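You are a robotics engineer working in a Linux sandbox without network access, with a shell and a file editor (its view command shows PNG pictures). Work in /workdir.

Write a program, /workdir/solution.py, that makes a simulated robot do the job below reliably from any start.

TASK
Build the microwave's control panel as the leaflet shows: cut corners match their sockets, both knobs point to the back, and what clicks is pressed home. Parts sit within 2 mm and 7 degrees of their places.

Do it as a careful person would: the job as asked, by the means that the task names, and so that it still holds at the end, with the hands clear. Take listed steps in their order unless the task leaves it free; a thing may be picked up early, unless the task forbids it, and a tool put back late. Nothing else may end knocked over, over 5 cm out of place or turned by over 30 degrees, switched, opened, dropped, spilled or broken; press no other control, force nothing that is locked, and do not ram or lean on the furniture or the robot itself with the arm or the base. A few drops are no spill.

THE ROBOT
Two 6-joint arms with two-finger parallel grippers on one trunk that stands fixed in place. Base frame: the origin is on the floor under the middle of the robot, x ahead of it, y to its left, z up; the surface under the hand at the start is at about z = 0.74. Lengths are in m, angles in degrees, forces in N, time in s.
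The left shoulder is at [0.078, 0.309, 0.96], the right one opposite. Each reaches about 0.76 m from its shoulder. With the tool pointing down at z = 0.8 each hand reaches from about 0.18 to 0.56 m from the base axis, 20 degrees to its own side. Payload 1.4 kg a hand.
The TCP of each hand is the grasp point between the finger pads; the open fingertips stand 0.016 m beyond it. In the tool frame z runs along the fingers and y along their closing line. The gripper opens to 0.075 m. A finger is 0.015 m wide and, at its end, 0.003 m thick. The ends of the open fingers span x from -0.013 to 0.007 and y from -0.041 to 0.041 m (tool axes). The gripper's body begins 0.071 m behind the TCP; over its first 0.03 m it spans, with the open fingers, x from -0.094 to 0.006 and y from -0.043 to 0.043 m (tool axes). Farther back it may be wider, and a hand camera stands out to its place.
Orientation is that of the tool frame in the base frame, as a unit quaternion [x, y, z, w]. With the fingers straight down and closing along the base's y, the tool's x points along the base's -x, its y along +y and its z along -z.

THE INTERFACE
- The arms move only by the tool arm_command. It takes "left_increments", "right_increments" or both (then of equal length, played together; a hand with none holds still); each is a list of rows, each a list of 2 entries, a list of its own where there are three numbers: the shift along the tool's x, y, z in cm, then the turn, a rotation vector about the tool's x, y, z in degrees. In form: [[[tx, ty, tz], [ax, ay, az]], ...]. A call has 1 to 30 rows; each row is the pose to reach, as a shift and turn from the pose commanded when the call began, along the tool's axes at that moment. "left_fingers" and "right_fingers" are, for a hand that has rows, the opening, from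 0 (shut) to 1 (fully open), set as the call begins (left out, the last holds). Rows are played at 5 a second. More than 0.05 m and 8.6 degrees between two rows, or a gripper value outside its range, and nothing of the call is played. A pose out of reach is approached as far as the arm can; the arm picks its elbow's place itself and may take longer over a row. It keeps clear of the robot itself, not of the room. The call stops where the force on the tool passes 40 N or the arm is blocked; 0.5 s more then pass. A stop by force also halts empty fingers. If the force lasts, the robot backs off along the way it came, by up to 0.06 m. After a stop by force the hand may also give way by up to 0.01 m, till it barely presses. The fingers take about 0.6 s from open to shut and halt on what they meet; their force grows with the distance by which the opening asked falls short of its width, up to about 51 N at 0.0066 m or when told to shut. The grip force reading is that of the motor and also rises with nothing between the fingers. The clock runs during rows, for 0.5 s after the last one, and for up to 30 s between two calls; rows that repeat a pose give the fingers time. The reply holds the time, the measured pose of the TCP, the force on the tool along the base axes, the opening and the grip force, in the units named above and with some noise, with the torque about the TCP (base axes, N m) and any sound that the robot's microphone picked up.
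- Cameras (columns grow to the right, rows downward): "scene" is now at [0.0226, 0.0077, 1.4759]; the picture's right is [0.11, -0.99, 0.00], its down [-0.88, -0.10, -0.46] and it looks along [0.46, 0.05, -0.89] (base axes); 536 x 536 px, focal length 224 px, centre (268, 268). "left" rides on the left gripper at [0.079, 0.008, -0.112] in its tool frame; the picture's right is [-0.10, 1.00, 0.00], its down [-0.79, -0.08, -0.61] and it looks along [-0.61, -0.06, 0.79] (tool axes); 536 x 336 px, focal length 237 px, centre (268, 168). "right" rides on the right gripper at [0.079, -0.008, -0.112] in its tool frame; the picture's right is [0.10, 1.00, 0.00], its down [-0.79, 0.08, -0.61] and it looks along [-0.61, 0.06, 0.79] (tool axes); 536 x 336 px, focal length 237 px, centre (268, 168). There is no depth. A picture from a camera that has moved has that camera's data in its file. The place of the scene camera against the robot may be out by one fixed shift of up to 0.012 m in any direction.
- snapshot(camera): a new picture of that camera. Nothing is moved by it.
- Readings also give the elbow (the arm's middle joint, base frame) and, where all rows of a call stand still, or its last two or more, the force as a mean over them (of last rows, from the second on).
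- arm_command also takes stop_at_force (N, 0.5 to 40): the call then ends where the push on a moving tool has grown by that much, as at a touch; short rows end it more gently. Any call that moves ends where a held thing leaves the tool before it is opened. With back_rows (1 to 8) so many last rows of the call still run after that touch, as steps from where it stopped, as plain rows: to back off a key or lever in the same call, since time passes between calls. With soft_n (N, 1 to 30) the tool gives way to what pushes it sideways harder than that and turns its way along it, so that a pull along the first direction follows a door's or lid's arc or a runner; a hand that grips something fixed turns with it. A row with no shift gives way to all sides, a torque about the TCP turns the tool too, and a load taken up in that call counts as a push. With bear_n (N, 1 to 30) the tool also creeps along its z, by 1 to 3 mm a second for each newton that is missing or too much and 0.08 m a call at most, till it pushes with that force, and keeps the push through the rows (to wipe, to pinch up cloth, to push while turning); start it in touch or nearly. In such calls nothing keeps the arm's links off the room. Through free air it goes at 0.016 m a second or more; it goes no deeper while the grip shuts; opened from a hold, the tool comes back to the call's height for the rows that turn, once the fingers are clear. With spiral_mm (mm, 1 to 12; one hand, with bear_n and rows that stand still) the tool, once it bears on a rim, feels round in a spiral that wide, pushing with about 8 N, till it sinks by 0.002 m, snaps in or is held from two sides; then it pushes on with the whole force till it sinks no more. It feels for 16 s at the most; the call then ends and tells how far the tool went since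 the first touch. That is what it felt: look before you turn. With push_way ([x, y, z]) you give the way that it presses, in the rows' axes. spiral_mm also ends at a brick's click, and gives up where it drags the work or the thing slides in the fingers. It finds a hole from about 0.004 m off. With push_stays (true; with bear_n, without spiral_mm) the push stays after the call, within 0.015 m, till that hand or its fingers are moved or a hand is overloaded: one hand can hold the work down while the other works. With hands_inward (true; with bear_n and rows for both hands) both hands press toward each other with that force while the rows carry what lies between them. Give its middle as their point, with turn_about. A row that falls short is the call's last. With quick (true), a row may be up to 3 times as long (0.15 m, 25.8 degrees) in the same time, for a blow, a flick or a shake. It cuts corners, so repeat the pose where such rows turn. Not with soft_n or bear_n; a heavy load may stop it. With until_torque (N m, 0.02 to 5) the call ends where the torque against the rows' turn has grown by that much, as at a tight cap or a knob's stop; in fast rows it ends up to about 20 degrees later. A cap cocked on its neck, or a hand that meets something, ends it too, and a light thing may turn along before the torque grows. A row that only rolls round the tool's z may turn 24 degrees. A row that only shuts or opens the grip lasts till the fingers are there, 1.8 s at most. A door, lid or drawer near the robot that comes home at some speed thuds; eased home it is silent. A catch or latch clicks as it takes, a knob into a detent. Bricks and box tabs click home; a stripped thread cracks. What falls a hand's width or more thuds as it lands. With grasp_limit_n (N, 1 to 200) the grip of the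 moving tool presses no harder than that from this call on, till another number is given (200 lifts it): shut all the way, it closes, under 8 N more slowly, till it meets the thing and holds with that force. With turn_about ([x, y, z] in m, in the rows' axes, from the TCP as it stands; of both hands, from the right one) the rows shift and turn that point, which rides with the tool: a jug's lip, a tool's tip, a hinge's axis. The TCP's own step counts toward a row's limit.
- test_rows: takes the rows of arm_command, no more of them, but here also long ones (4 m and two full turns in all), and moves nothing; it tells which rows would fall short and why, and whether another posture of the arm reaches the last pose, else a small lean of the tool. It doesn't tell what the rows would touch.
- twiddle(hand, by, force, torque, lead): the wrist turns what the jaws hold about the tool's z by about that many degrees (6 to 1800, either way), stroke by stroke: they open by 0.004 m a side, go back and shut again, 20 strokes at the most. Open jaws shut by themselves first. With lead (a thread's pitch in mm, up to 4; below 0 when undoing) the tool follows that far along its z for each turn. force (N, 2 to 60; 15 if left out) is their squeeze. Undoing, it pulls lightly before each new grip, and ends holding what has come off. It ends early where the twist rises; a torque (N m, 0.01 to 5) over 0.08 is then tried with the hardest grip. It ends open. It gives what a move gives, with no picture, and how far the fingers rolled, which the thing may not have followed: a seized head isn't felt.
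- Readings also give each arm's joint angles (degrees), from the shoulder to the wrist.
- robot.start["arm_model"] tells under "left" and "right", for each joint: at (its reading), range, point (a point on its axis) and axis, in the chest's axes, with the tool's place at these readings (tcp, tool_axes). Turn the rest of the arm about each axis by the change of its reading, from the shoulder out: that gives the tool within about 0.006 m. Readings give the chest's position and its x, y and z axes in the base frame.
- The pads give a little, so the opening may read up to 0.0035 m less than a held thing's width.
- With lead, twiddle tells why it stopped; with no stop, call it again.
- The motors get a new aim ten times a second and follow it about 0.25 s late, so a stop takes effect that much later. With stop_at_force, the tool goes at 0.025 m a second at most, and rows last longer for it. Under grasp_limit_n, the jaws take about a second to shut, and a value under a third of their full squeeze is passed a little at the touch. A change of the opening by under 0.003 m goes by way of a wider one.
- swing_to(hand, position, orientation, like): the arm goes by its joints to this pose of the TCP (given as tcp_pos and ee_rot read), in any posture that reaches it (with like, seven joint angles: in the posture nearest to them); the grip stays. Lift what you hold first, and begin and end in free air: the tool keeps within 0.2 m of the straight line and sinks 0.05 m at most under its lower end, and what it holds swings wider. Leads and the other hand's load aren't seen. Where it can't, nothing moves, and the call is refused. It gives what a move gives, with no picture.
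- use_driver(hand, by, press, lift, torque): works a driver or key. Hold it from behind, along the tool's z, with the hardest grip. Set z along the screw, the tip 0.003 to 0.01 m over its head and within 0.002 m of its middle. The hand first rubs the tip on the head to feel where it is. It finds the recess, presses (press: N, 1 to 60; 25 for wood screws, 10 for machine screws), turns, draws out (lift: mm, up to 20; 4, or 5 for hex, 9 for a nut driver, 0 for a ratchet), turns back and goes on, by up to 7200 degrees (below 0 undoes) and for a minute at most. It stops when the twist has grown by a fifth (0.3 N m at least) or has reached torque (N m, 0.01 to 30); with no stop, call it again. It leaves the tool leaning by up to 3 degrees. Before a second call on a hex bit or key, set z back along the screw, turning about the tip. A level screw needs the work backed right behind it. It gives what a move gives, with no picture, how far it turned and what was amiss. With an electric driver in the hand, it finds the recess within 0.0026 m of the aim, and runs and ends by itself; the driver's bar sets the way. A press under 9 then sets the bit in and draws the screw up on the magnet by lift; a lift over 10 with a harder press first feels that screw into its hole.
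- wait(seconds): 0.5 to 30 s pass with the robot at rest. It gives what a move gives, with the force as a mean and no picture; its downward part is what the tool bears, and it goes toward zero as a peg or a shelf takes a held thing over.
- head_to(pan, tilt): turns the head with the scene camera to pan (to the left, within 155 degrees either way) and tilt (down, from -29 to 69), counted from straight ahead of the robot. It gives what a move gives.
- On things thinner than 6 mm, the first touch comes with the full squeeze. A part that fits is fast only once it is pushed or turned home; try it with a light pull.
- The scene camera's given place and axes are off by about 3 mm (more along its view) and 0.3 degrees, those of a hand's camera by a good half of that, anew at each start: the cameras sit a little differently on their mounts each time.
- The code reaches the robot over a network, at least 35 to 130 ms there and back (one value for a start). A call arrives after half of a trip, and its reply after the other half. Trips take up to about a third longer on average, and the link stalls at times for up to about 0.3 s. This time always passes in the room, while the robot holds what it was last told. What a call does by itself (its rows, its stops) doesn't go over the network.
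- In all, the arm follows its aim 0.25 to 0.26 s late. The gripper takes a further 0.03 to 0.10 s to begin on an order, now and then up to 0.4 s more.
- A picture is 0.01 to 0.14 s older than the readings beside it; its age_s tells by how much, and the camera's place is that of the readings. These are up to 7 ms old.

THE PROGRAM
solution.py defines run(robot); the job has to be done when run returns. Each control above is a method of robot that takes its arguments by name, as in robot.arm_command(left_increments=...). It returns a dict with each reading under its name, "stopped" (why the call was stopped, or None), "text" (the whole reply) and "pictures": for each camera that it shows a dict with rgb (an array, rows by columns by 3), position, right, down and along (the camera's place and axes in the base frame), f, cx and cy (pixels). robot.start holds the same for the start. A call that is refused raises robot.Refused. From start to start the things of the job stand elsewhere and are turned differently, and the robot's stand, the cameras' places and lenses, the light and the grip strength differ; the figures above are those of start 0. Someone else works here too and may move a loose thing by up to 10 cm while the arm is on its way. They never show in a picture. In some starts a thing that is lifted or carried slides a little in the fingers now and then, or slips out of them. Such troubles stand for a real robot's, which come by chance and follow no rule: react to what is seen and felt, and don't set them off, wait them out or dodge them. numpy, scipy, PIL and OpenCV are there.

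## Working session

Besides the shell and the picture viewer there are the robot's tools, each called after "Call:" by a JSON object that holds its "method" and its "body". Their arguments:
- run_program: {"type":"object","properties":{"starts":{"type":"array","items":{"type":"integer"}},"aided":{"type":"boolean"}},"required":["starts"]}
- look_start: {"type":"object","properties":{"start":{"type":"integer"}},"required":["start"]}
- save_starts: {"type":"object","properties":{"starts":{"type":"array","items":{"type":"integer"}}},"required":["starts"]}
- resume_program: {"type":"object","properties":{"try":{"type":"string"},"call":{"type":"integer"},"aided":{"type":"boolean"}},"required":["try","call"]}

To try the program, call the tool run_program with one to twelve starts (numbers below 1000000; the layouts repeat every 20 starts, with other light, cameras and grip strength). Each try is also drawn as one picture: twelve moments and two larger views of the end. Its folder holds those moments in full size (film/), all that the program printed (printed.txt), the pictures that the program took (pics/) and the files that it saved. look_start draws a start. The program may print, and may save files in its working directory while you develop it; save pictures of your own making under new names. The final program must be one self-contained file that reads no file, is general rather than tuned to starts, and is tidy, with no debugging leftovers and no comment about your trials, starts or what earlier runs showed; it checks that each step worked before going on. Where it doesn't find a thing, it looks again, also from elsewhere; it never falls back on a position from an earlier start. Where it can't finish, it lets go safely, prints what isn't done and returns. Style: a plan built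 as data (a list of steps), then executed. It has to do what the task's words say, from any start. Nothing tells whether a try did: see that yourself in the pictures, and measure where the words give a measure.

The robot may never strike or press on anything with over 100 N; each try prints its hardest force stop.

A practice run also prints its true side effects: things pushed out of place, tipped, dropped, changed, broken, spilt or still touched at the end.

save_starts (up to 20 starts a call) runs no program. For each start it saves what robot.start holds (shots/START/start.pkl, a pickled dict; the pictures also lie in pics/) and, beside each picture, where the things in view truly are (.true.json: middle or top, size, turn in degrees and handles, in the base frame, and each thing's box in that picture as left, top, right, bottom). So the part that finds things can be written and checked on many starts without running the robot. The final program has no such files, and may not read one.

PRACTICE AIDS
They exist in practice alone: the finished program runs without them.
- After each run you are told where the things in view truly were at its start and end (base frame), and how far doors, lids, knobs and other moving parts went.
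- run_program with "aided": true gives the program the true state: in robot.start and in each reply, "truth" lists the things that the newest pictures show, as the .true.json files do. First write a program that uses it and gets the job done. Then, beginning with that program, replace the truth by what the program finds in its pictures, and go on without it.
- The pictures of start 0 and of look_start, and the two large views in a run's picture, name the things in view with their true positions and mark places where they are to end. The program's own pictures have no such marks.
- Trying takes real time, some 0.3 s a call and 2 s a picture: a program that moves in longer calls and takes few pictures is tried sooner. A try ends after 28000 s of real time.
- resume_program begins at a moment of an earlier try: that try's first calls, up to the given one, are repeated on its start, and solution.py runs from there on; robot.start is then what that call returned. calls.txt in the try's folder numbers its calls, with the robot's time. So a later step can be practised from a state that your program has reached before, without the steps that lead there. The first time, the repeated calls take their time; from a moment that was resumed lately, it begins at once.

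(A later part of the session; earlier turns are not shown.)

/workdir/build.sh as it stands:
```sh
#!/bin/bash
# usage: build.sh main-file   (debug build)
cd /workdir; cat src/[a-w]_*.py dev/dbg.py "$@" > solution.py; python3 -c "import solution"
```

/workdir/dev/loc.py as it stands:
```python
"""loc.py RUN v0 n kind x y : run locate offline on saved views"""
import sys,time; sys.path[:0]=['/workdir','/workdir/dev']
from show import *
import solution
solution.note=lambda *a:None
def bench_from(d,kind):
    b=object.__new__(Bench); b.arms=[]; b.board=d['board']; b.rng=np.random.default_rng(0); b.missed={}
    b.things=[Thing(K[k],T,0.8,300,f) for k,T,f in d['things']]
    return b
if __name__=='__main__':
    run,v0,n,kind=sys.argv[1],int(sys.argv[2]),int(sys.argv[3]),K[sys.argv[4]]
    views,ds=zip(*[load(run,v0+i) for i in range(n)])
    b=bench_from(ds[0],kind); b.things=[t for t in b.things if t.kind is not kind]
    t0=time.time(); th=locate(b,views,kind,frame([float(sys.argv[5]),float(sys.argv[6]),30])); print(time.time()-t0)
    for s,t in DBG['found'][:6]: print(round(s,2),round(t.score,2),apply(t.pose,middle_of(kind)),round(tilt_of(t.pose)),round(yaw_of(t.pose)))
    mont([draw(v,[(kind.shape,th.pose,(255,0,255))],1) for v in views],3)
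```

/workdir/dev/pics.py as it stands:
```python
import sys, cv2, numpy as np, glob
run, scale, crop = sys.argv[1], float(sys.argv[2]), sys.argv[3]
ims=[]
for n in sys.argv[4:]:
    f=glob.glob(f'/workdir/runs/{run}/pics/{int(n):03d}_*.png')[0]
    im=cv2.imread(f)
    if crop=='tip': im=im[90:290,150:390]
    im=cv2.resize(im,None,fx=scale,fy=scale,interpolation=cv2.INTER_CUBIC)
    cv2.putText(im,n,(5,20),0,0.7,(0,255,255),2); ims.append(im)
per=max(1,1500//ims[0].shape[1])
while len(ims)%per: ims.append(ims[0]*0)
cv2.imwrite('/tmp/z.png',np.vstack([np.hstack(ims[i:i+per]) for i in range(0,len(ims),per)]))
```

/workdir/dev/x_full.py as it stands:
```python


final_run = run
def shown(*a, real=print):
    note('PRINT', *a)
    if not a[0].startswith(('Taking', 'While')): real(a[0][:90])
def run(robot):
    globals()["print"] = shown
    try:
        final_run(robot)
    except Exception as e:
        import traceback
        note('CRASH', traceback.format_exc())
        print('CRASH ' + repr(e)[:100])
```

View /tmp/z.png

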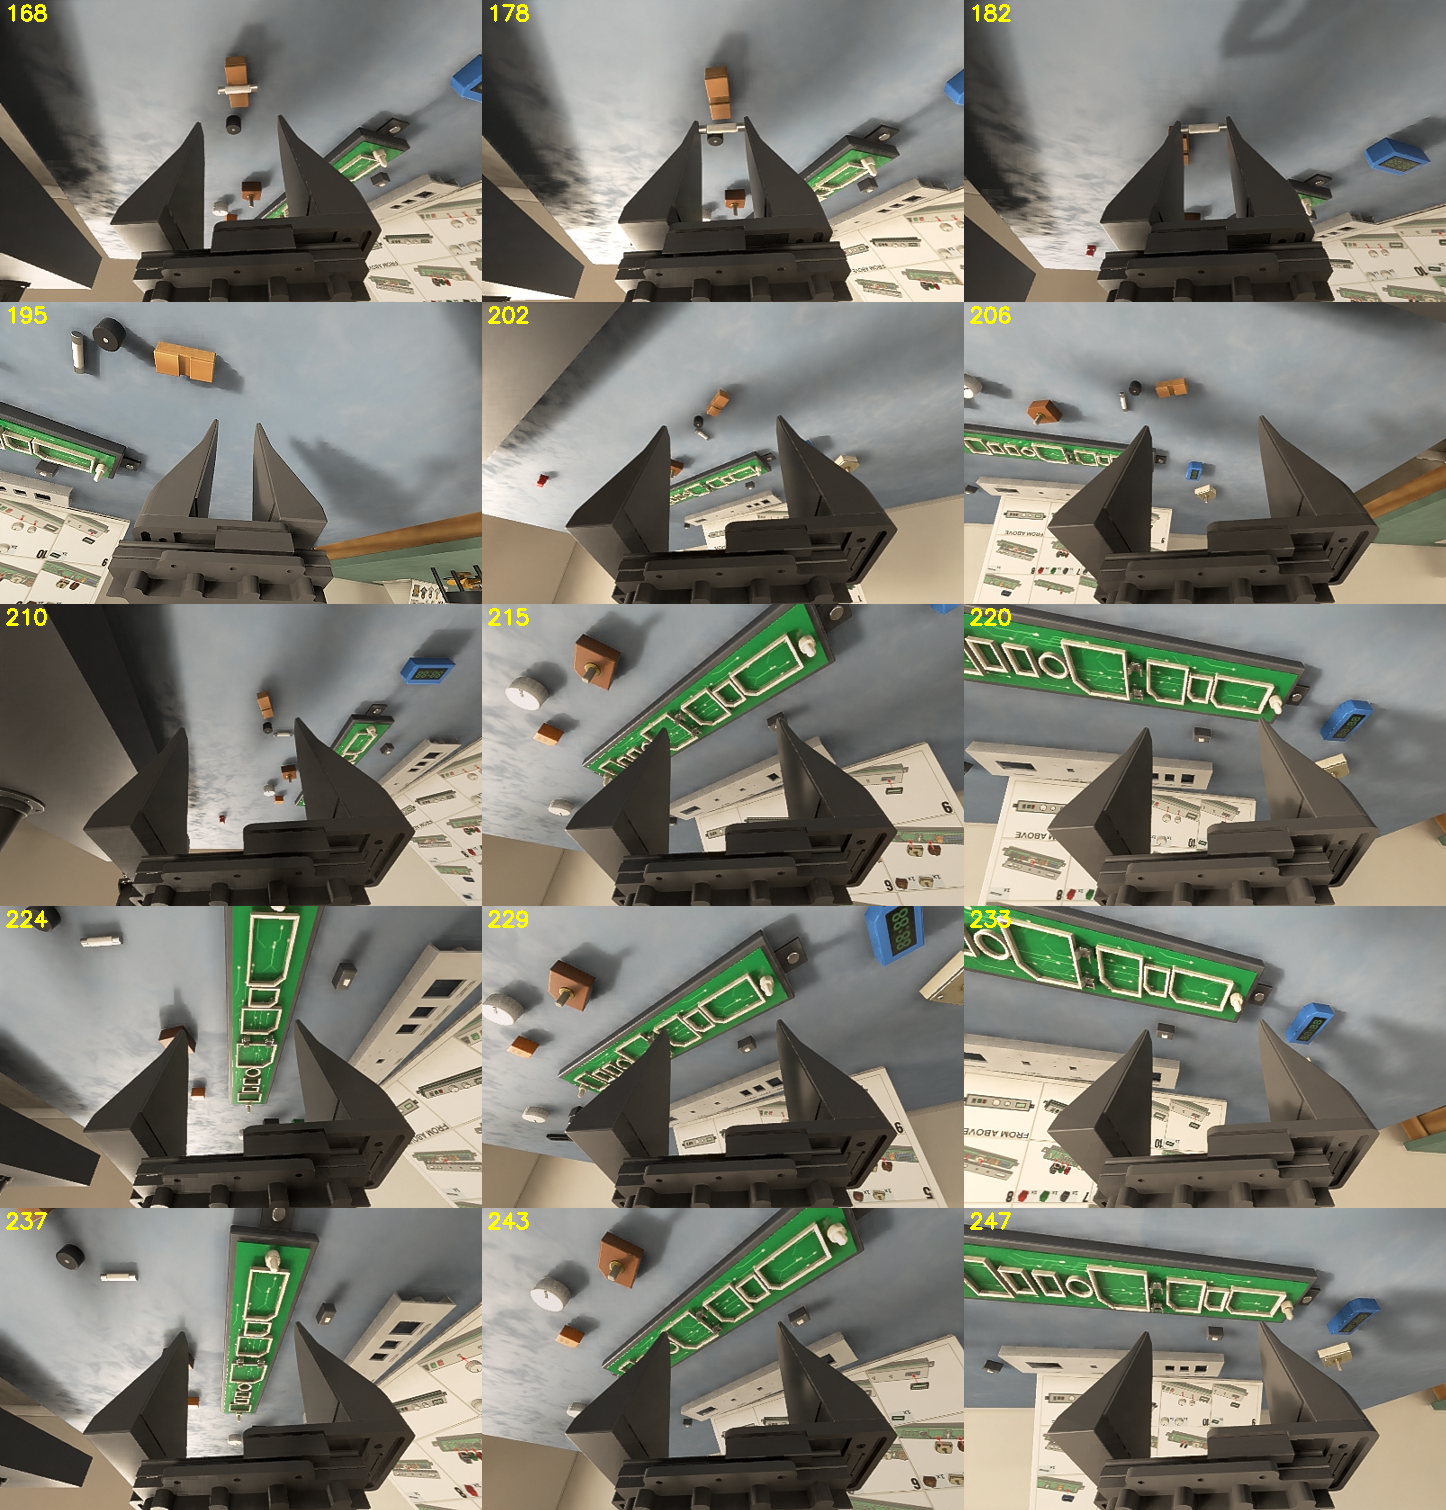

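```bash
cd /workdir && sed -n 1,200p src/k_fallen.py
```

```text
# ---------------------------------------------------------------- finding and righting a part that has fallen

# How far the tone of each paint may stray in a picture; a vivid paint strays more.
TONE_SIGMAS = [0.45, 0.14, 0.12] + np.outer(np.maximum(0, np.hypot(*tone(RGB).T[1:]) - 0.4), [0, 0.25, 0.13])
QUARTER_TURNS = Rotation.create_group('O').as_matrix()
WIDE_PITCHES = (-33, -27, *PITCHES, 57)
DOUBTFUL = 0.4
# Which end face shows a pattern: the relay's top (1) is printed, and keycaps and knobs are hollow underneath (-1).
PATTERNED = {RELAY: 1} | dict.fromkeys(KEYS + KNOBS, -1)


class Traces:
    """What a view shows beyond the known things: for each paint and pixel, how much better that paint explains it than they do."""

    def __init__(self, bench, view, kind):
        self.view, self.kind = view, kind
        scene = [(shape, bench.board) for shape in (BOLT_TABS, BOARD, CLIPS)] + placed(thing for thing in bench.things if thing.fitted)
        solids = [(apply(T, np.vstack([low, high])), PAINTS.index(paint)) for shape, T in scene for low, high, paint in shape.solids]
        expected = np.zeros(view.rgb.shape[:2], 'i2')
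        for corners, paint in sorted(solids, key=lambda solid: solid[0][:, 2].max()):
            cv2.fillConvexPoly(expected, cv2.convexHull(np.round(view.pixel(corners) * 8).astype('i4')), paint, shift=3)
        present = np.array([cv2.dilate((expected == paint).astype('u1'), np.ones((3, 3), 'u1')) > 0 for paint in range(len(PAINTS))])
        for thing in bench.loose():
            for shape in [thing.kind.shape] + [WINDOWS] * (thing.kind is FASCIA) if thing.kind is not kind and thing.score > 0.5 else ():
                present[np.unique(shape.paints)] |= view.cover([(shape, inv(view.pose) @ thing.pose)], 3)
        seen = Colours(view, []).open & view.inside(view.grid(), 0)
        likeness = self.likeness(np.where(seen, expected, -1))
        self.gains = np.log(likeness / (likeness * present).max(0)).clip(-1, 1.5).astype('f4') * seen
        self.image = np.dstack([view.tone, self.gains[np.unique(kind.shape.paints)].max(0)])

    def likeness(self, expected):
        """How like each paint each pixel is. A pale paint may lie in shade and a dark one shine; what is brighter than most of the fascia is not the fascia."""
        tones, fascia = self.view.tone, PAINTS.index('fascia')
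        cast = np.median((tones - tone(RGB)[expected])[expected >= 0], 0) if expected.max() >= 0 else 0
        misses = (tones - cast - tone(RGB)[:, None, None]) / TONE_SIGMAS[:, None, None]
        pale, dark = (RGB.min(1) > 150)[:, None, None], (RGB.max(1) < 60)[:, None, None]
        misses[..., 0] *= np.where(np.where(misses[..., 0] < 0, pale, dark), 0.65, 1)
        if (expected == fascia).sum() > 500:
            brighter = (tones[..., 0] - np.percentile(tones[expected == fascia, 0], 75)) / 0.09
            misses[fascia, ..., 0] = np.where(brighter > 0, brighter, np.minimum(misses[fascia, ..., 0], 0))
        return 0.03 + np.exp(-0.5 * (misses ** 2).sum(-1))

    def patch(self, spots):
        """How much there is of the part's paints about these points."""
        blur = 0.25 * self.kind.size.min() * self.view.focus / 240
        return sample(cv2.GaussianBlur(self.image[..., 3], (0, 0), blur), self.view.pixel(spots))

    def outline(self, poses, width):
        """For each pose, how well the part's outline, taken that wide, parts its own paints from the rest of the picture."""
        shape, view = self.kind.shape, self.view
        points, a, b = (values[::len(shape.points) // 200 + 1] for values in (shape.points, shape.face_a, shape.face_b))
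        T = inv(view.pose) @ poses
        eye = inv(T)[:, :3, 3]
        rim = (eye @ a.T > (points * a).sum(1)) != (eye @ b.T > (points * b).sum(1))
        soft = cv2.GaussianBlur(self.image, (0, 0), 0.6 * width)
        inner, outer = (sample(soft, view.project(apply(T, points + side * width * unit(a + b)))) for side in (-1, 1))
        edge = np.tanh(np.linalg.norm(inner[..., :3] - outer[..., :3], axis=2) / 0.3)
        return ((inner[..., 3] - np.maximum(outer[..., 3], 0) + 0.7 * edge) * rim).sum(1) / (rim.sum(1) + 1)

    def filling(self, pose):
        """The gain over all the pixels that the part would fill, as a share of its usual area."""
        shape, view, T = self.kind.shape, self.view, inv(self.view.pose) @ pose
        v, u = np.nonzero(view.cover([(shape, T)]))
        faces = shape.cast(T, view.rays(np.c_[u, v]))[1] if len(u) else np.zeros(0, int)
        area = self.kind.size @ np.roll(self.kind.size, 1) / 2 * (view.focus / T[2, 3]) ** 2
        return (self.gains[shape.paints[faces], v, u] * (faces >= 0)).sum() / area

    def pattern(self, pose):
        """Up to 1 where the patterned end shows its pattern; down to -1 where it shows none, or where the plain end shows one."""
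        kind = self.kind
        sight = unit(apply(inv(pose), self.view.pose[:3, 3]))[2]
        face = lattice(*np.outer(kind.size[:2], np.linspace(-0.27, 0.27, 12)), [kind.size[2] * (sight > 0)])
        light = sample(self.view.tone, self.view.pixel(apply(pose, face))[None])[..., 0]
        contrast = np.tanh((np.ptp(np.percentile(light, (15, 85))) - 0.11) / 0.05)
        expected = np.clip(2 * sight, -1, 1) ** 3 * PATTERNED.get(kind, 0)
        return expected * (contrast if expected > 0 else max(contrast, 0))


def about_middle(kind, poses, motions):
    return poses @ kind.middle @ motions @ inv(kind.middle)


def climb(bench, traces, poses, widths):
    """Improves each of these poses by random steps that get finer. Returns them, the best first."""
    kind = traces[0].kind
    turning = np.degrees(2.6 / np.hypot(kind.size[[1, 0, 0]], kind.size[[2, 2, 1]]))
    for width in widths:
        steps = bench.rng.normal(size=(len(poses), 30, 6)) * np.r_[1, 1, 1, turning] * width * np.linspace(0, 1, 30)[:, None]
        trials = about_middle(kind, poses[:, None], nudge(steps))
        scores = sum(trace.outline(trials.reshape(-1, 4, 4), width) for trace in traces).reshape(len(poses), -1)
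        poses = trials[np.arange(len(poses)), scores.argmax(1)]
    return poses[np.argsort(-scores.max(1))]


def leads(bench, traces, near, reach):
    """Rough poses at which a fallen part may rest within that reach, the best first."""
    kind, rng, count = traces[0].kind, bench.rng, 8000
    terrain = terrain_of(bench, margin=0.3)
    spots = lattice(*2 * [np.arange(-reach, reach + 1, 3)], [0]) + near[:3, 3] * [1, 1, 0]
    spots[:, 2] = terrain.under(spots) + kind.size.min() / 2
    shown = np.mean([trace.patch(spots[None])[0] for trace in traces], 0)
    chance = np.exp(5 * shown - apart(frame(spots), near) / 50)
    spots = rng.choice(spots, count, p=chance / chance.sum()) + rng.normal(size=(count, 3)) * 2
    sides = np.where(rng.random((count, 1, 1)) < 0.5, np.eye(3), rng.choice(QUARTER_TURNS, count))
    axes = rot(rng.normal(size=(count, 3)) * rng.uniform(0, 20, (count, 1))) @ turn(2, rng.uniform(0, 360, count)) @ sides
    if kind is FASCIA:
        axes = near[:3, :3] @ rot(rng.normal(size=(count, 3)) * [12, 3, 6])
        spots = near[:3, 3] + rng.normal(size=(count, 3)) * reach / 7
    poses = frame(spots, axes) @ inv(kind.middle)
    points = kind.shape.points[::len(kind.shape.points) // 80 + 1]
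    poses = raised(poses, -terrain.clearance(poses, points) - rng.uniform(0, 5, count))
    scores = sum(np.concatenate([trace.outline(some, 2.5) for some in np.array_split(poses, 8)]) for trace in traces)
    poses = poses[np.argsort(-scores)[:1000]]
    crowd = np.tril(apart(poses[:, None] @ kind.middle, poses @ kind.middle) < 20).sum(1)
    return climb(bench, traces, poses[crowd <= (12 if reach > 50 else 40)][:50], (3, 2.5, 2, 2, 1.5, 1.5, 1.2, 1.2))


def wobble(kind, pose):
    """The turn that would bring a part to rest on its nearest face."""
    normals = ConvexHull(kind.shape.corners).equations[:, :3]
    axis = np.cross(normals[(normals @ pose[2, :3]).argmin()], -pose[2, :3])
    return unit(axis) * np.degrees(np.arcsin(min(1, np.linalg.norm(axis))))


def locate(bench, views, kind, near):
    """The likeliest reading of a fallen part at that spot, whichever way up it lies. On level ground it must rest on a face."""
    traces, terrain = [Traces(bench, view, kind) for view in views], terrain_of(bench, margin=1.0)

    def on_the_level(pose):
        return np.ptp(terrain.under(apply(pose, kind.shape.points))) < 1

    def rested(pose):
        return about_middle(kind, pose, frame(R=rot(wobble(kind, pose))))

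    def reading(pose):
        thing = Thing(kind, pose, distance=200, askew=True, fell=True)
        for _ in range(2):
            pose, support = seen_in(bench, views, thing, rested(pose) if on_the_level(pose) else pose, spread(1.5, 1.5, 1.5, 5, 5, 5))
        filling, pattern = np.mean([(trace.filling(pose), trace.pattern(pose)) for trace in traces], 0)
        lean = np.linalg.norm(wobble(kind, pose)) * on_the_level(pose)
        thing.pose, thing.score = pose, support + 0.35 * np.tanh(1.3 * filling) + 0.1 * pattern + 0.04 * pose[2, 2] - 0.01 * lean
        thing.feat = (support, filling, pattern, pose[2, 2], lean)  #D
        return thing

    poses, turns, found = leads(bench, traces, near, 15), frame(R=QUARTER_TURNS), []
    turned = climb(bench, traces, about_middle(kind, poses[0], turns), (2, 2, 1.5, 1.5, 1.2, 1.2))
    poses = [*poses[:8], *turned[:12], *about_middle(kind, rested(poses[0]), turns)]
    for _ in range(4):
        found = sorted(found + [reading(pose) for pose in poses], key=lambda thing: -thing.score)
        poses = [about_middle(kind, thing.pose, nudge(bench.rng.normal(size=6) * [2, 2, 2, 6, 6, 6])) for thing in found[:8] * 2]
    DBG['found'] = found  #D
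    return found[0]


def search(bench, kind, near):
    """Looks for a part that may have fallen about there, and then closely at each lead. Takes it into the list and tells whether it showed for sure."""
    traces = [Traces(bench, view, kind) for view in views_of(bench, frame([-30, 0, 0]) @ level(near, 15), 290, (0, 50, -50))]
    fillings = [(np.mean([trace.filling(pose) for trace in traces]), pose) for pose in leads(bench, traces, near, 160)] if traces else []
    spots, found = [pose @ kind.middle for filling, pose in sorted(fillings, key=lambda entry: -entry[0]) if filling > 0.05], []
    for _ in range(3):
        if spots and not any(thing.score > 0.98 for thing in found):
            views = list(views_of(bench, spots[0], 200, (0, 50, -50)))
            found += [locate(bench, views, kind, spots[0])] if views else []
            if views: note('NOTE search', kind.name, spots[0][:3, 3], len(views), (found[-1].pose @ kind.middle)[:3, 3], tilt_of(found[-1].pose), yaw_of(found[-1].pose), found[-1].score, truth_at(found[-1].pose, 30))  #D
            spots = [spot for spot in spots if apart(spot, spots[0]) > 20]
    best = max(found, key=lambda thing: thing.score, default=None)
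    if best is None or best.score < 0.8:
        return False
    take_in(bench, best)
    return best.score > DOUBTFUL


def take_in(bench, thing):
    """Enters a part that was found by a search, in place of whatever was believed to stand there.

    A weak find on top of other things may be no more than their edges.
    """
    if thing.kind is FUSE:
        thing.pose = about_middle(FUSE, thing.pose, frame(R=turn(1, np.degrees(np.arctan2(*thing.pose[2, [0, 2]])))))
    if tilt_of(thing.pose) < 8 and thing.pose[2, 3] < 4:
        thing.pose, thing.askew = level(thing.pose), False
    on_top = apply(thing.pose, thing.kind.shape.corners)[:, 2].min() > 6
    thing.score = DOUBTFUL * thing.score if on_top and thing.score < 0.95 else 0.8
    bench.things = [other for other in bench.things if other.fitted or other.kind is BLOCK or not clash(other, thing)
                    or other.kind is not thing.kind and other.score > 0.6] + [thing]


def releases(tool):
    """Ways to let go of a part that is held any way round, the best first: cost, the hand's pitch and the quarter turns left to go.

    The wrist turns it as near upright as it can, and it drops the rest of the way.
    """
    ways = []
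    for quarters in range(-2, 3):
        needed = np.degrees(np.arctan2(-tool[2, 0], -tool[2, 2])) - 90 * quarters
        ways += [(3.5 * abs(quarters) + abs(needed - pitch) / 15 + ((pitch - 19) / 42) ** 2, pitch, quarters)
                 for pitch in {*WIDE_PITCHES, np.clip(needed, WIDE_PITCHES[0], WIDE_PITCHES[-1])} if abs(needed - pitch) < 33]
    return sorted(ways)
```

```bash
cd /workdir && sed -n 332,400p src/g_seeing.py; grep -n "FUSE = " -A6 src/c_parts.py; ls dev
```

```text
                if thing.kind is BLOCK:
                    kept += self.find_fuse(view, thing)
        return colours

    def enter(self, new):
        """Takes a sighting into the list, unless a better one stands in its place."""
        rivals = [thing for thing in self.loose() if clash(thing, new)]
        if any(worth(thing) > worth(new) for thing in rivals):
            return False
        self.things = [thing for thing in self.things if thing not in rivals] + [new]
        return True

    def find_fuse(self, view, block):
        fit = refit(view, FUSE, level(block.pose, block.pose[2, 3] + GROOVE))
        note('  fuse', fit.support, gap(block.pose, fit.pose))  #D
        self.things = [thing for thing in self.things if thing.fitted or thing.kind is not FUSE or apart(thing.pose, block.pose) > 30
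                       or thing not in self.loose()]
        if fit.support < 0.45 or not self.lacks(FUSE):
            return []
        self.things.append(Thing(FUSE, fit.pose, block.score, block.distance))
        return self.things[-1:]


def worth(thing):
    return thing.score * thing.kind.size[:2].prod() ** 0.15 / max(thing.distance, 200) ** 0.7


def covers(thing, spot, margin):
    return (np.abs((inv(thing.pose) @ spot)[:2, 3]) < thing.kind.size[:2] / 2 + margin).all()


def clash(a, b):
    if {a.kind, b.kind} == {FUSE, BLOCK} and abs(a.pose[2, 3] - b.pose[2, 3]) > GROOVE / 2:
        return False
    return covers(a, b.pose, b.kind.size[:2].min() / 2 - 3) and covers(b, a.pose, a.kind.size[:2].max() / 2)\
        or covers(b, a.pose, a.kind.size[:2].min() / 2 - 3) and covers(a, b.pose, b.kind.size[:2].max() / 2)


116:FUSE = Kind('fuse', 'white', fuse(), 180, 6, [Grip(0, heading, 32, -0.8, seats=False) for heading in (0, 180)]
117-            + [Grip(0, heading, 6, 0.5) for heading in (-90, 90)])
118-BLOCK = Kind('grooved block', 'warm', Shape([prism(rect(40, 16), 0, 14, 'wood')]), 180, 14, [])
119-CRADLED = replace(FUSE, shape=Shape(FUSE.shape.solids + [prism(rect(40, 16), -GROOVE, 14 - GROOVE, 'wood')], 1.0))
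120-BUZZER = Kind('buzzer', 'dark', Shape([prism(disc(15.7, corners=24), 0, 12.9, 'black'), decal(disc(3, corners=8), 12.9, 'steel')], 1.0),
121-              30, 13, round_grips(16, 6.5))
122-RELAY = Kind('relay', 'warm', Shape([prism(rect(16, 22, 5.1), 0, 16.1, 'orange')], 1.0), 360, 16, box_grips(16, 22, 7.5))
am.py
arm0.py
ba.pkl
ba.py
base.py
bias.py
bias2.py
bmodel.py
body.py
body2.py
ckhold.py
cover.py
crop.py
dbg.py
dsm.py
e1.py
ed.py
far.py
far2.py
farlag.py
fart.py
fart2.py
fb18.pkl
fb7.pkl
fb9.pkl
fing.pkl
fing.py
g0.py
g1.py
gain.py
greedy.py
kin.py
knobyaw.py
lag.py
lay.py
leadt.py
leadt2.py
lg.sh
lint.py
loc.py
loceval.py
locset.pk
locset.py
locview.py
loczoom.py
mont.py
moves.py
mv.py
pics.py
plansim.py
pmodel.py
ptr.py
ptr2.py
ptr3.py
ptr4.py
ptr5.py
ptr6.py
ptr7.py
ramp.py
rect.py
show.py
sizes.py
slide.py
slide2.py
slide3.py
sm.py
surv.py
surv2.py
tilt.py
vis.py
ways.py
why.py
wide.py
wt.py
x_body.py
x_drop.py
x_far.py
x_full.py
x_job.py
x_one.py
x_pop.py
x_seat.py
x_servo.py
x_stretch.py
x_survey.py
x_under.py
```

```bash
cd /workdir && ./build.sh dev/x_full.py && cat dev/leadt2.py && cat dev/dbg.py | head -80
```

```text
import sys; sys.path[:0]=['/workdir','/workdir/dev']
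from loc import *
ims=[]
for run,v0,kind,near,true in [('047_start147',157,SWITCH,(490,-112),(443,-149)),('047_start147',164,SWITCH,(443,-149),(443,-149))]:
    views,ds=zip(*[load(run,v0+k) for k in range(3)])
    b=bench_from(ds[0],kind); b.things=[t for t in b.things if t.kind is not kind or t.fitted]
    tr=[Traces(b,v,kind) for v in views]
    for t in tr:
        u,v=t.view.pixel(np.array([*true,7.])).astype(int)
        print(t.view.rgb[v-2:v+3,u-2:u+3].mean((0,1)),t.view.tone[v-2:v+3,u-2:u+3].mean((0,1)),'table',t.view.tone[v-2:v+3,u+20:u+25].mean((0,1)),t.image[v-3:v+4,u-3:u+4,3].mean())
    P=leads(b,tr,frame([*near,0]),160)
    f=sorted([(round(float(np.mean([t.filling(p) for t in tr])),2),(p@kind.middle)[:3,3].round().tolist()) for p in P])[::-1]
    print(f[:3],[x for x in f if np.hypot(x[1][0]-true[0],x[1][1]-true[1])<8][:2])
print(tone(RGB)[[0,4]])
import pickle, time, os
np.set_printoptions(precision=2, suppress=True, linewidth=220)
DBG = dict(calls=0, views=0, truth={}, t0=time.time(), last=[])
def fmt(a):
    if isinstance(a, (float, np.floating)): return f'{a:.2f}'
    if isinstance(a, (list, tuple)): return '[' + ' '.join(fmt(x) for x in a) + ']'
    if isinstance(a, np.ndarray): return '[' + ' '.join(f'{x:.2f}' for x in a.ravel()) + ']'
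    return str(a)
def note(*a):
    with open('log.txt', 'a') as f: f.write(f"c{DBG['calls']} v{DBG['views']} " + ' '.join(fmt(x) for x in a) + '\n')
def gist(reply):
    return [l for l in reply['text'].split('\n') if l and not l.startswith(('left_', 'right_', 'chest', 'head')) and 'joints allow' not in l and 'stops so far' not in l]
def trace_call(arm, reply):
    DBG['calls'] += 1
    if DBG['calls'] > DBG.get('budget', 1300): raise RuntimeError('budget')
    odd = gist(reply)[1:]
    if odd: note('TEXT', odd)
def trace_truth(r):
    DBG['calls'] += 1
    DBG['last'] = r.get('truth') or []
    if 'heard' in r['text']: note('SNAPSHOT TEXT', [l for l in r['text'].split('\n') if 'heard' in l])
    for t in DBG['last']: DBG['truth'][(t['name'], tuple(np.round(t['centre'][:2], 2)))] = t
def trace_view(bench, arm, view):
    DBG['views'] += 1
    ok, png = cv2.imencode('.png', view.rgb.astype('u1'))
    pickle.dump(dict(png=png, f=view.focus, pose=view.pose, side=arm.side, mount=arm.mount, opening=arm.opening, board=bench.board, truth=DBG['last'], anchored=view.anchored,
                     held=None if arm.held is None else (arm.held.kind.name, arm.in_hand), things=[(t.kind.name, bench.place_of(t), t.fitted) for t in bench.things]), open(f"v{DBG['views']:03d}.pkl", 'wb'))
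def report(bench):
    for t in bench.things: note('THING', t.kind.name, t.pose[:3, 3], yaw_of(t.pose), t.score, t.distance)
    pickle.dump(list(DBG['truth'].values()), open('truth.pk', 'wb'))
    print(len(bench.things), 'things; missing', [k.name for k in KINDS if sum(t.kind is k for t in bench.things) < 1 + (k is SWITCH)], 'cpu', round(time.process_time()), 'real', round(time.time() - DBG['t0']))
def state_of(bench):
    arms = [{k: v for k, v in a.__dict__.items() if k not in ('robot', 'reply', 'held', 'sounds')} for a in bench.arms]
    return dict(arms=arms, board=bench.board, board_sigmas=bench.board_sigmas, covariance=bench.covariance, things=[(t.kind.name, t.pose, t.score, t.distance, t.fitted) for t in bench.things],
                held=[None if a.held is None else bench.things.index(a.held) for a in bench.arms], calls=DBG['calls'], views=DBG['views'], extra=getattr(bench, 'extra', None))
def checkpoint(bench):
    pickle.dump(state_of(bench), open(f"ck{DBG['calls']:04d}.pk", 'wb')); note('CHECKPOINT')
def restore(bench, path):
    s = pickle.load(open(path, 'rb')); K = {k.name: k for k in KINDS}
    bench.board, bench.board_sigmas, bench.covariance = s['board'], s['board_sigmas'], s['covariance']
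    bench.things = [Thing(K[n], *rest) for n, *rest in s['things']]
    for a, d, h in zip(bench.arms, s['arms'], s['held']): a.__dict__.update(d); a.held = None if h is None else bench.things[h]
    DBG['calls'], DBG['views'] = s['calls'], s['views']
    return s

def resumed(robot, path):
    bench = object.__new__(Bench); bench.robot = robot; bench.rng = np.random.default_rng(0); bench.sounds = []; bench.missed = {}; bench.silent = []
    bench.arms = [object.__new__(Arm) for _ in range(2)]
    for a in bench.arms: a.robot = robot; a.reply = robot.start; a.load = np.zeros(6); a.sounds = bench.sounds
    restore(bench, '/workdir/runs/' + path)
    for a in bench.arms: a.read(robot.start)
    return bench
def trace_move(arm, before, aims, path, moved, learn):
    with open('moves.pk', 'ab') as f: pickle.dump(dict(side=arm.side, before=before, aims=aims, goal=path[-1], q=arm.q, joints=arm.joints, way=arm.way, moved=moved, learn=learn, call=DBG['calls'], held=arm.held is not None), f)
def truth_at(goal, r=14):
    return [(t['name'][-6:], np.array(t['centre']) * 1000, np.array(t['foot_top_z']) * 1000, t['yaw'], t['tilt']) for t in DBG['last'] if apart(frame(np.array(t['centre']) * 1000), goal) < r]
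HOOK = None
```

Call:
{"method": "run_program", "body": {"starts": [316,312,307,314], "aided": true}}

```text
start 316: the program ran to its end; ended at 1044 s after 838 calls; force stops 0; side effects: none; picture: runs/055_start316/film.png
truly, at the start (base frame, m): power selector middle [0.41, -0.072, 0.758], turned -161.0 degrees; clockwork timer middle [0.617, 0.231, 0.758], turned 46.0 degrees; stop keycap middle [0.267, -0.358, 0.751], turned 10.0 degrees; start keycap middle [0.628, -0.348, 0.751], turned -94.0 degrees; door plunger middle [0.564, -0.347, 0.756], turned 87.0 degrees; display module middle [0.524, 0.18, 0.749], turned -176.0 degrees; relay middle [0.418, -0.207, 0.748], turned -87.0 degrees; buzzer middle [0.338, 0.061, 0.747], turned 93.0 degrees; line fuse middle [0.326, 0.11, 0.755], turned -66.0 degrees; microswitch middle [0.578, 0.02, 0.748], turned 179.0 degrees; microswitch middle [0.707, -0.315, 0.748], turned 135.0 degrees; fascia middle [0.675, -0.111, 0.748], turned 92.0 degrees; display bezel middle [0.608, -0.535, 0.746], turned 44.0 degrees; small knob middle [0.382, -0.156, 0.749], turned 23.0 degrees; large knob middle [0.512, -0.42, 0.749], turned -148.0 degrees; grooved block middle [0.326, 0.11, 0.747], turned -66.0 degrees
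truly, at the end (base frame, m): power selector middle [0.505, -0.026, 0.774], turned -90.0 degrees; clockwork timer middle [0.505, -0.084, 0.774], turned -90.0 degrees; stop keycap middle [0.505, -0.144, 0.777], turned 90.0 degrees; start keycap middle [0.505, -0.168, 0.777], turned -90.0 degrees; door plunger middle [0.505, -0.196, 0.772], turned 90.0 degrees; buzzer middle [0.505, -0.12, 0.763], turned 32.0 degrees; line fuse middle [0.505, -0.052, 0.765], turned -90.0 degrees; microswitch middle [0.505, -0.168, 0.764], turned -90.0 degrees; fascia middle [0.505, -0.07, 0.772], turned -90.0 degrees; display bezel middle [0.505, 0.044, 0.783], turned 90.0 degrees; small knob middle [0.505, -0.026, 0.79], turned -90.0 degrees; large knob middle [0.505, -0.084, 0.79], turned -90.0 degrees
The panel is built.

start 312: the program ran to its end; ended at 937 s after 769 calls; force stops 0; side effects: none; picture: runs/055_start312/film.png
truly, at the start (base frame, m): power selector middle [0.654, 0.36, 0.758], turned -29.0 degrees; clockwork timer middle [0.65, 0.296, 0.758], turned -98.0 degrees; stop keycap middle [0.405, -0.279, 0.751], turned -68.0 degrees; start keycap middle [0.548, -0.208, 0.751], turned -116.0 degrees; door plunger middle [0.28, -0.031, 0.756], turned 99.0 degrees; display module middle [0.36, 0.419, 0.749], turned 68.0 degrees; relay middle [0.464, 0.5, 0.748], turned 169.0 degrees; buzzer middle [0.6, 0.418, 0.747], turned 170.0 degrees; line fuse middle [0.369, 0.348, 0.755], turned -75.0 degrees; microswitch middle [0.318, 0.15, 0.748], turned 78.0 degrees; microswitch middle [0.26, 0.025, 0.748], turned -102.0 degrees; fascia middle [0.624, 0.06, 0.748], turned -78.0 degrees; display bezel middle [0.385, 0.15, 0.746], turned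 -171.0 degrees; small knob middle [0.334, -0.082, 0.749], turned -130.0 degrees; large knob middle [0.605, -0.168, 0.749], turned -13.0 degrees; grooved block middle [0.369, 0.348, 0.747], turned -75.0 degrees
truly, at the end (base frame, m): clockwork timer middle [0.505, 0.066, 0.774], turned -90.0 degrees; stop keycap middle [0.505, 0.006, 0.777], turned 89.0 degrees; start keycap middle [0.505, -0.018, 0.777], turned -90.0 degrees; door plunger middle [0.505, -0.046, 0.772], turned 90.0 degrees; fascia middle [0.505, 0.08, 0.772], turned -90.0 degrees; display bezel middle [0.505, 0.194, 0.783], turned -90.0 degrees; small knob middle [0.505, 0.124, 0.79], turned -89.0 degrees; large knob middle [0.505, 0.066, 0.79], turned -91.0 degrees; grooved block middle [0.369, 0.348, 0.747], turned -75.0 degrees
The panel is built.

start 307: the program ran to its end; ended at 1020 s after 824 calls; force stops 0; side effects: none; picture: runs/055_start307/film.png
truly, at the start (base frame, m): power selector middle [0.411, 0.013, 0.758], turned 33.0 degrees; clockwork timer middle [0.547, 0.222, 0.758], turned -45.0 degrees; stop keycap middle [0.395, -0.086, 0.751], turned -157.0 degrees; start keycap middle [0.433, -0.267, 0.751], turned -130.0 degrees; door plunger middle [0.231, -0.306, 0.756], turned -40.0 degrees; display module middle [0.563, 0.406, 0.749], turned -96.0 degrees; relay middle [0.62, 0.369, 0.748], turned -107.0 degrees; buzzer middle [0.631, 0.247, 0.747], turned -157.0 degrees; line fuse middle [0.552, 0.292, 0.755], turned -105.0 degrees; microswitch middle [0.424, -0.384, 0.748], turned -156.0 degrees; microswitch middle [0.311, -0.07, 0.748], turned 83.0 degrees; fascia middle [0.635, -0.014, 0.748], turned -89.0 degrees; display bezel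 middle [0.597, -0.393, 0.746], turned 40.0 degrees; small knob middle [0.422, -0.544, 0.749], turned -165.0 degrees; large knob middle [0.498, -0.292, 0.749], turned 16.0 degrees; grooved block middle [0.552, 0.292, 0.747], turned -105.0 degrees
truly, at the end (base frame, m): power selector middle [0.505, 0.024, 0.774], turned -90.0 degrees; clockwork timer middle [0.505, -0.034, 0.774], turned -90.0 degrees; stop keycap middle [0.505, -0.094, 0.777], turned -90.0 degrees; start keycap middle [0.505, -0.118, 0.777], turned -90.0 degrees; door plunger middle [0.505, -0.146, 0.772], turned 90.0 degrees; display module middle [0.505, 0.094, 0.765], turned -90.0 degrees; relay middle [0.505, 0.054, 0.765], turned -90.0 degrees; buzzer middle [0.505, -0.07, 0.763], turned 164.0 degrees; line fuse middle [0.505, -0.002, 0.765], turned -90.0 degrees; microswitch middle [0.505, -0.118, 0.764], turned -90.0 degrees; microswitch middle [0.505, -0.094, 0.764], turned 91.0 degrees; fascia middle [0.505, -0.02, 0.772], turned -90.0 degrees; display bezel middle [0.505, 0.094, 0.783], turned 90.0 degrees; small knob middle [0.505, 0.024, 0.79], turned -92.0 degrees; large knob middle [0.505, -0.034, 0.79], turned -89.0 degrees
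The panel is built.

start 314: the program ran to its end; ended at 1002 s after 761 calls; force stops 0; side effects: none; picture: runs/055_start314/film.png
truly, at the start (base frame, m): power selector middle [0.276, 0.195, 0.758], turned 127.0 degrees; stop keycap middle [0.519, -0.166, 0.751], turned 131.0 degrees; start keycap middle [0.391, -0.056, 0.751], turned 125.0 degrees; door plunger middle [0.485, -0.104, 0.756], turned -73.0 degrees; display module middle [0.289, 0.441, 0.749], turned -62.0 degrees; relay middle [0.726, 0.365, 0.748], turned -68.0 degrees; buzzer middle [0.394, 0.128, 0.747], turned 172.0 degrees; line fuse middle [0.475, 0.466, 0.755], turned -96.0 degrees; microswitch middle [0.261, -0.211, 0.748], turned 29.0 degrees; fascia middle [0.43, 0.349, 0.748], turned -176.0 degrees; display bezel middle [0.407, 0.075, 0.746], turned -15.0 degrees; small knob middle [0.23, 0.066, 0.749], turned -28.0 degrees; large knob middle [0.334, 0.002, 0.749], turned -172.0 degrees; grooved block middle [0.475, 0.466, 0.747], turned -96.0 degrees
truly, at the end (base frame, m): stop keycap middle [0.505, 0.056, 0.777], turned -90.0 degrees; start keycap middle [0.505, 0.032, 0.777], turned 90.0 degrees; door plunger middle [0.505, 0.004, 0.772], turned -90.0 degrees; fascia middle [0.505, 0.13, 0.772], turned -90.0 degrees; display bezel middle [0.505, 0.244, 0.783], turned -90.0 degrees; small knob middle [0.505, 0.174, 0.79], turned -90.0 degrees; large knob middle [0.505, 0.116, 0.79], turned -90.0 degrees; grooved block middle [0.475, 0.466, 0.747], turned -96.0 degrees
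The panel is built.
```

```bash
cd /workdir && cat dev/loc.py; cat runs/054_start312/pics/$(ls runs/054_start312/pics | grep json | sort -n | sed -n 140p) | tr -d ' \n' | cut -c1-500; echo; ls runs/054_start312/pics | grep png | sort -n | sed -n '120,175p' | sed 's/.png//' | tr '\n' ' '; grep -v "snapshot$\|test_rows$\|arm_command$\|wait$" runs/054_start312/calls.txt | head
```

```text
"""loc.py RUN v0 n kind x y : run locate offline on saved views"""
import sys,time; sys.path[:0]=['/workdir','/workdir/dev']
from show import *
import solution
solution.note=lambda *a:None
def bench_from(d,kind):
    b=object.__new__(Bench); b.arms=[]; b.board=d['board']; b.rng=np.random.default_rng(0); b.missed={}
    b.things=[Thing(K[k],T,0.8,300,f) for k,T,f in d['things']]
    return b
if __name__=='__main__':
    run,v0,n,kind=sys.argv[1],int(sys.argv[2]),int(sys.argv[3]),K[sys.argv[4]]
    views,ds=zip(*[load(run,v0+i) for i in range(n)])
    b=bench_from(ds[0],kind); b.things=[t for t in b.things if t.kind is not kind]
    t0=time.time(); th=locate(b,views,kind,frame([float(sys.argv[5]),float(sys.argv[6]),30])); print(time.time()-t0)
    for s,t in DBG['found'][:6]: print(round(s,2),round(t.score,2),apply(t.pose,middle_of(kind)),round(tilt_of(t.pose)),round(yaw_of(t.pose)))
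    mont([draw(v,[(kind.shape,th.pose,(255,0,255))],1) for v in views],3)
{"position":[0.5026,-0.3188,0.8411],"right":[-0.9304,0.3653,-0.0311],"down":[0.1536,0.4654,0.8717],"along":[0.3329,0.8062,-0.489],"f":236.8,"cx":268.0,"cy":168.0,"age_s":0.052}

469_left 471_left 473_left 475_left 479_left 485_left 491_left 496_left 511_right 513_right 516_right 518_right 520_right 525_right 528_right 534_right 539_right 543_right 546_right 549_right 551_right 553_right 557_right 560_right 572_right 583_left 586_left 588_left 590_left 592_left 596_left 601_left 608_left 612_left 618_right 620_right 622_right 624_right 626_right 632_right 638_right 644_right 648_right 652_right 656_right 660_right 665_right 670_right 675_right 677_right 679_right 685_left 687_left 692_left 694_left 696_left 522 656.9 s swing_to
```

```bash
cd /workdir && python3 dev/pics.py 054_start312 0.9 all 543 546 549 551 553 557 560 572 583 && echo ok; sed -n 505,545p runs/054_start312/calls.txt | tr '\n' ';'; for n in 553 557 560 572 583; do cat runs/054_start312/pics/${n}_*.json | tr -d ' \n' | cut -c1-140; echo; done
```

```text
ok
505 636.3 s snapshot;506 637.8 s arm_command;507 637.9 s snapshot;508 637.9 s test_rows;509 638.0 s test_rows;510 640.5 s arm_command;511 640.6 s snapshot;512 644.2 s arm_command;513 645.4 s arm_command;514 645.4 s snapshot;515 647.4 s arm_command;516 648.5 s arm_command;517 649.7 s arm_command;518 650.9 s arm_command;519 653.4 s arm_command;520 654.5 s arm_command;521 656.1 s arm_command;522 656.9 s swing_to;523 657.0 s test_rows;524 657.0 s test_rows;525 660.8 s arm_command;526 660.8 s snapshot;527 663.3 s arm_command;528 664.5 s arm_command;529 666.0 s arm_command;530 667.6 s arm_command;531 668.1 s test_rows;532 673.0 s arm_command;533 673.1 s test_rows;534 673.1 s test_rows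;535 678.1 s arm_command;536 678.1 s snapshot;537 680.5 s arm_command;538 681.8 s arm_command;539 681.9 s snapshot;540 683.4 s arm_command;541 683.5 s snapshot;542 685.1 s arm_command;543 685.1 s snapshot;544 686.7 s arm_command;545 686.7 s snapshot;{"position":[0.5023,-0.3184,0.8646],"right":[-0.9306,0.3648,-0.0311],"down":[0.1533,0.4654,0.8718],"along":[0.3324,0.8065,-0.489],"f":236.8,

{"position":[0.5141,-0.1403,0.8888],"right":[-0.9951,-0.0928,-0.0354],"down":[-0.0741,0.4581,0.8858],"along":[-0.0661,0.884,-0.4626],"f":236

{"position":[0.5041,-0.1523,0.8625],"right":[-0.9902,-0.0837,-0.1122],"down":[-0.1354,0.3711,0.9187],"along":[-0.0353,0.9248,-0.3788],"f":23

{"position":[0.3098,-0.069,0.8669],"right":[-0.5701,0.8211,-0.0272],"down":[0.4032,0.3085,0.8616],"along":[0.7159,0.4802,-0.5069],"f":236.8,

{"position":[0.2893,-0.0718,0.8738],"right":[-0.4238,0.9056,0.0167],"down":[0.3367,0.1403,0.9311],"along":[0.8409,0.4002,-0.3644],"f":236.8,
```

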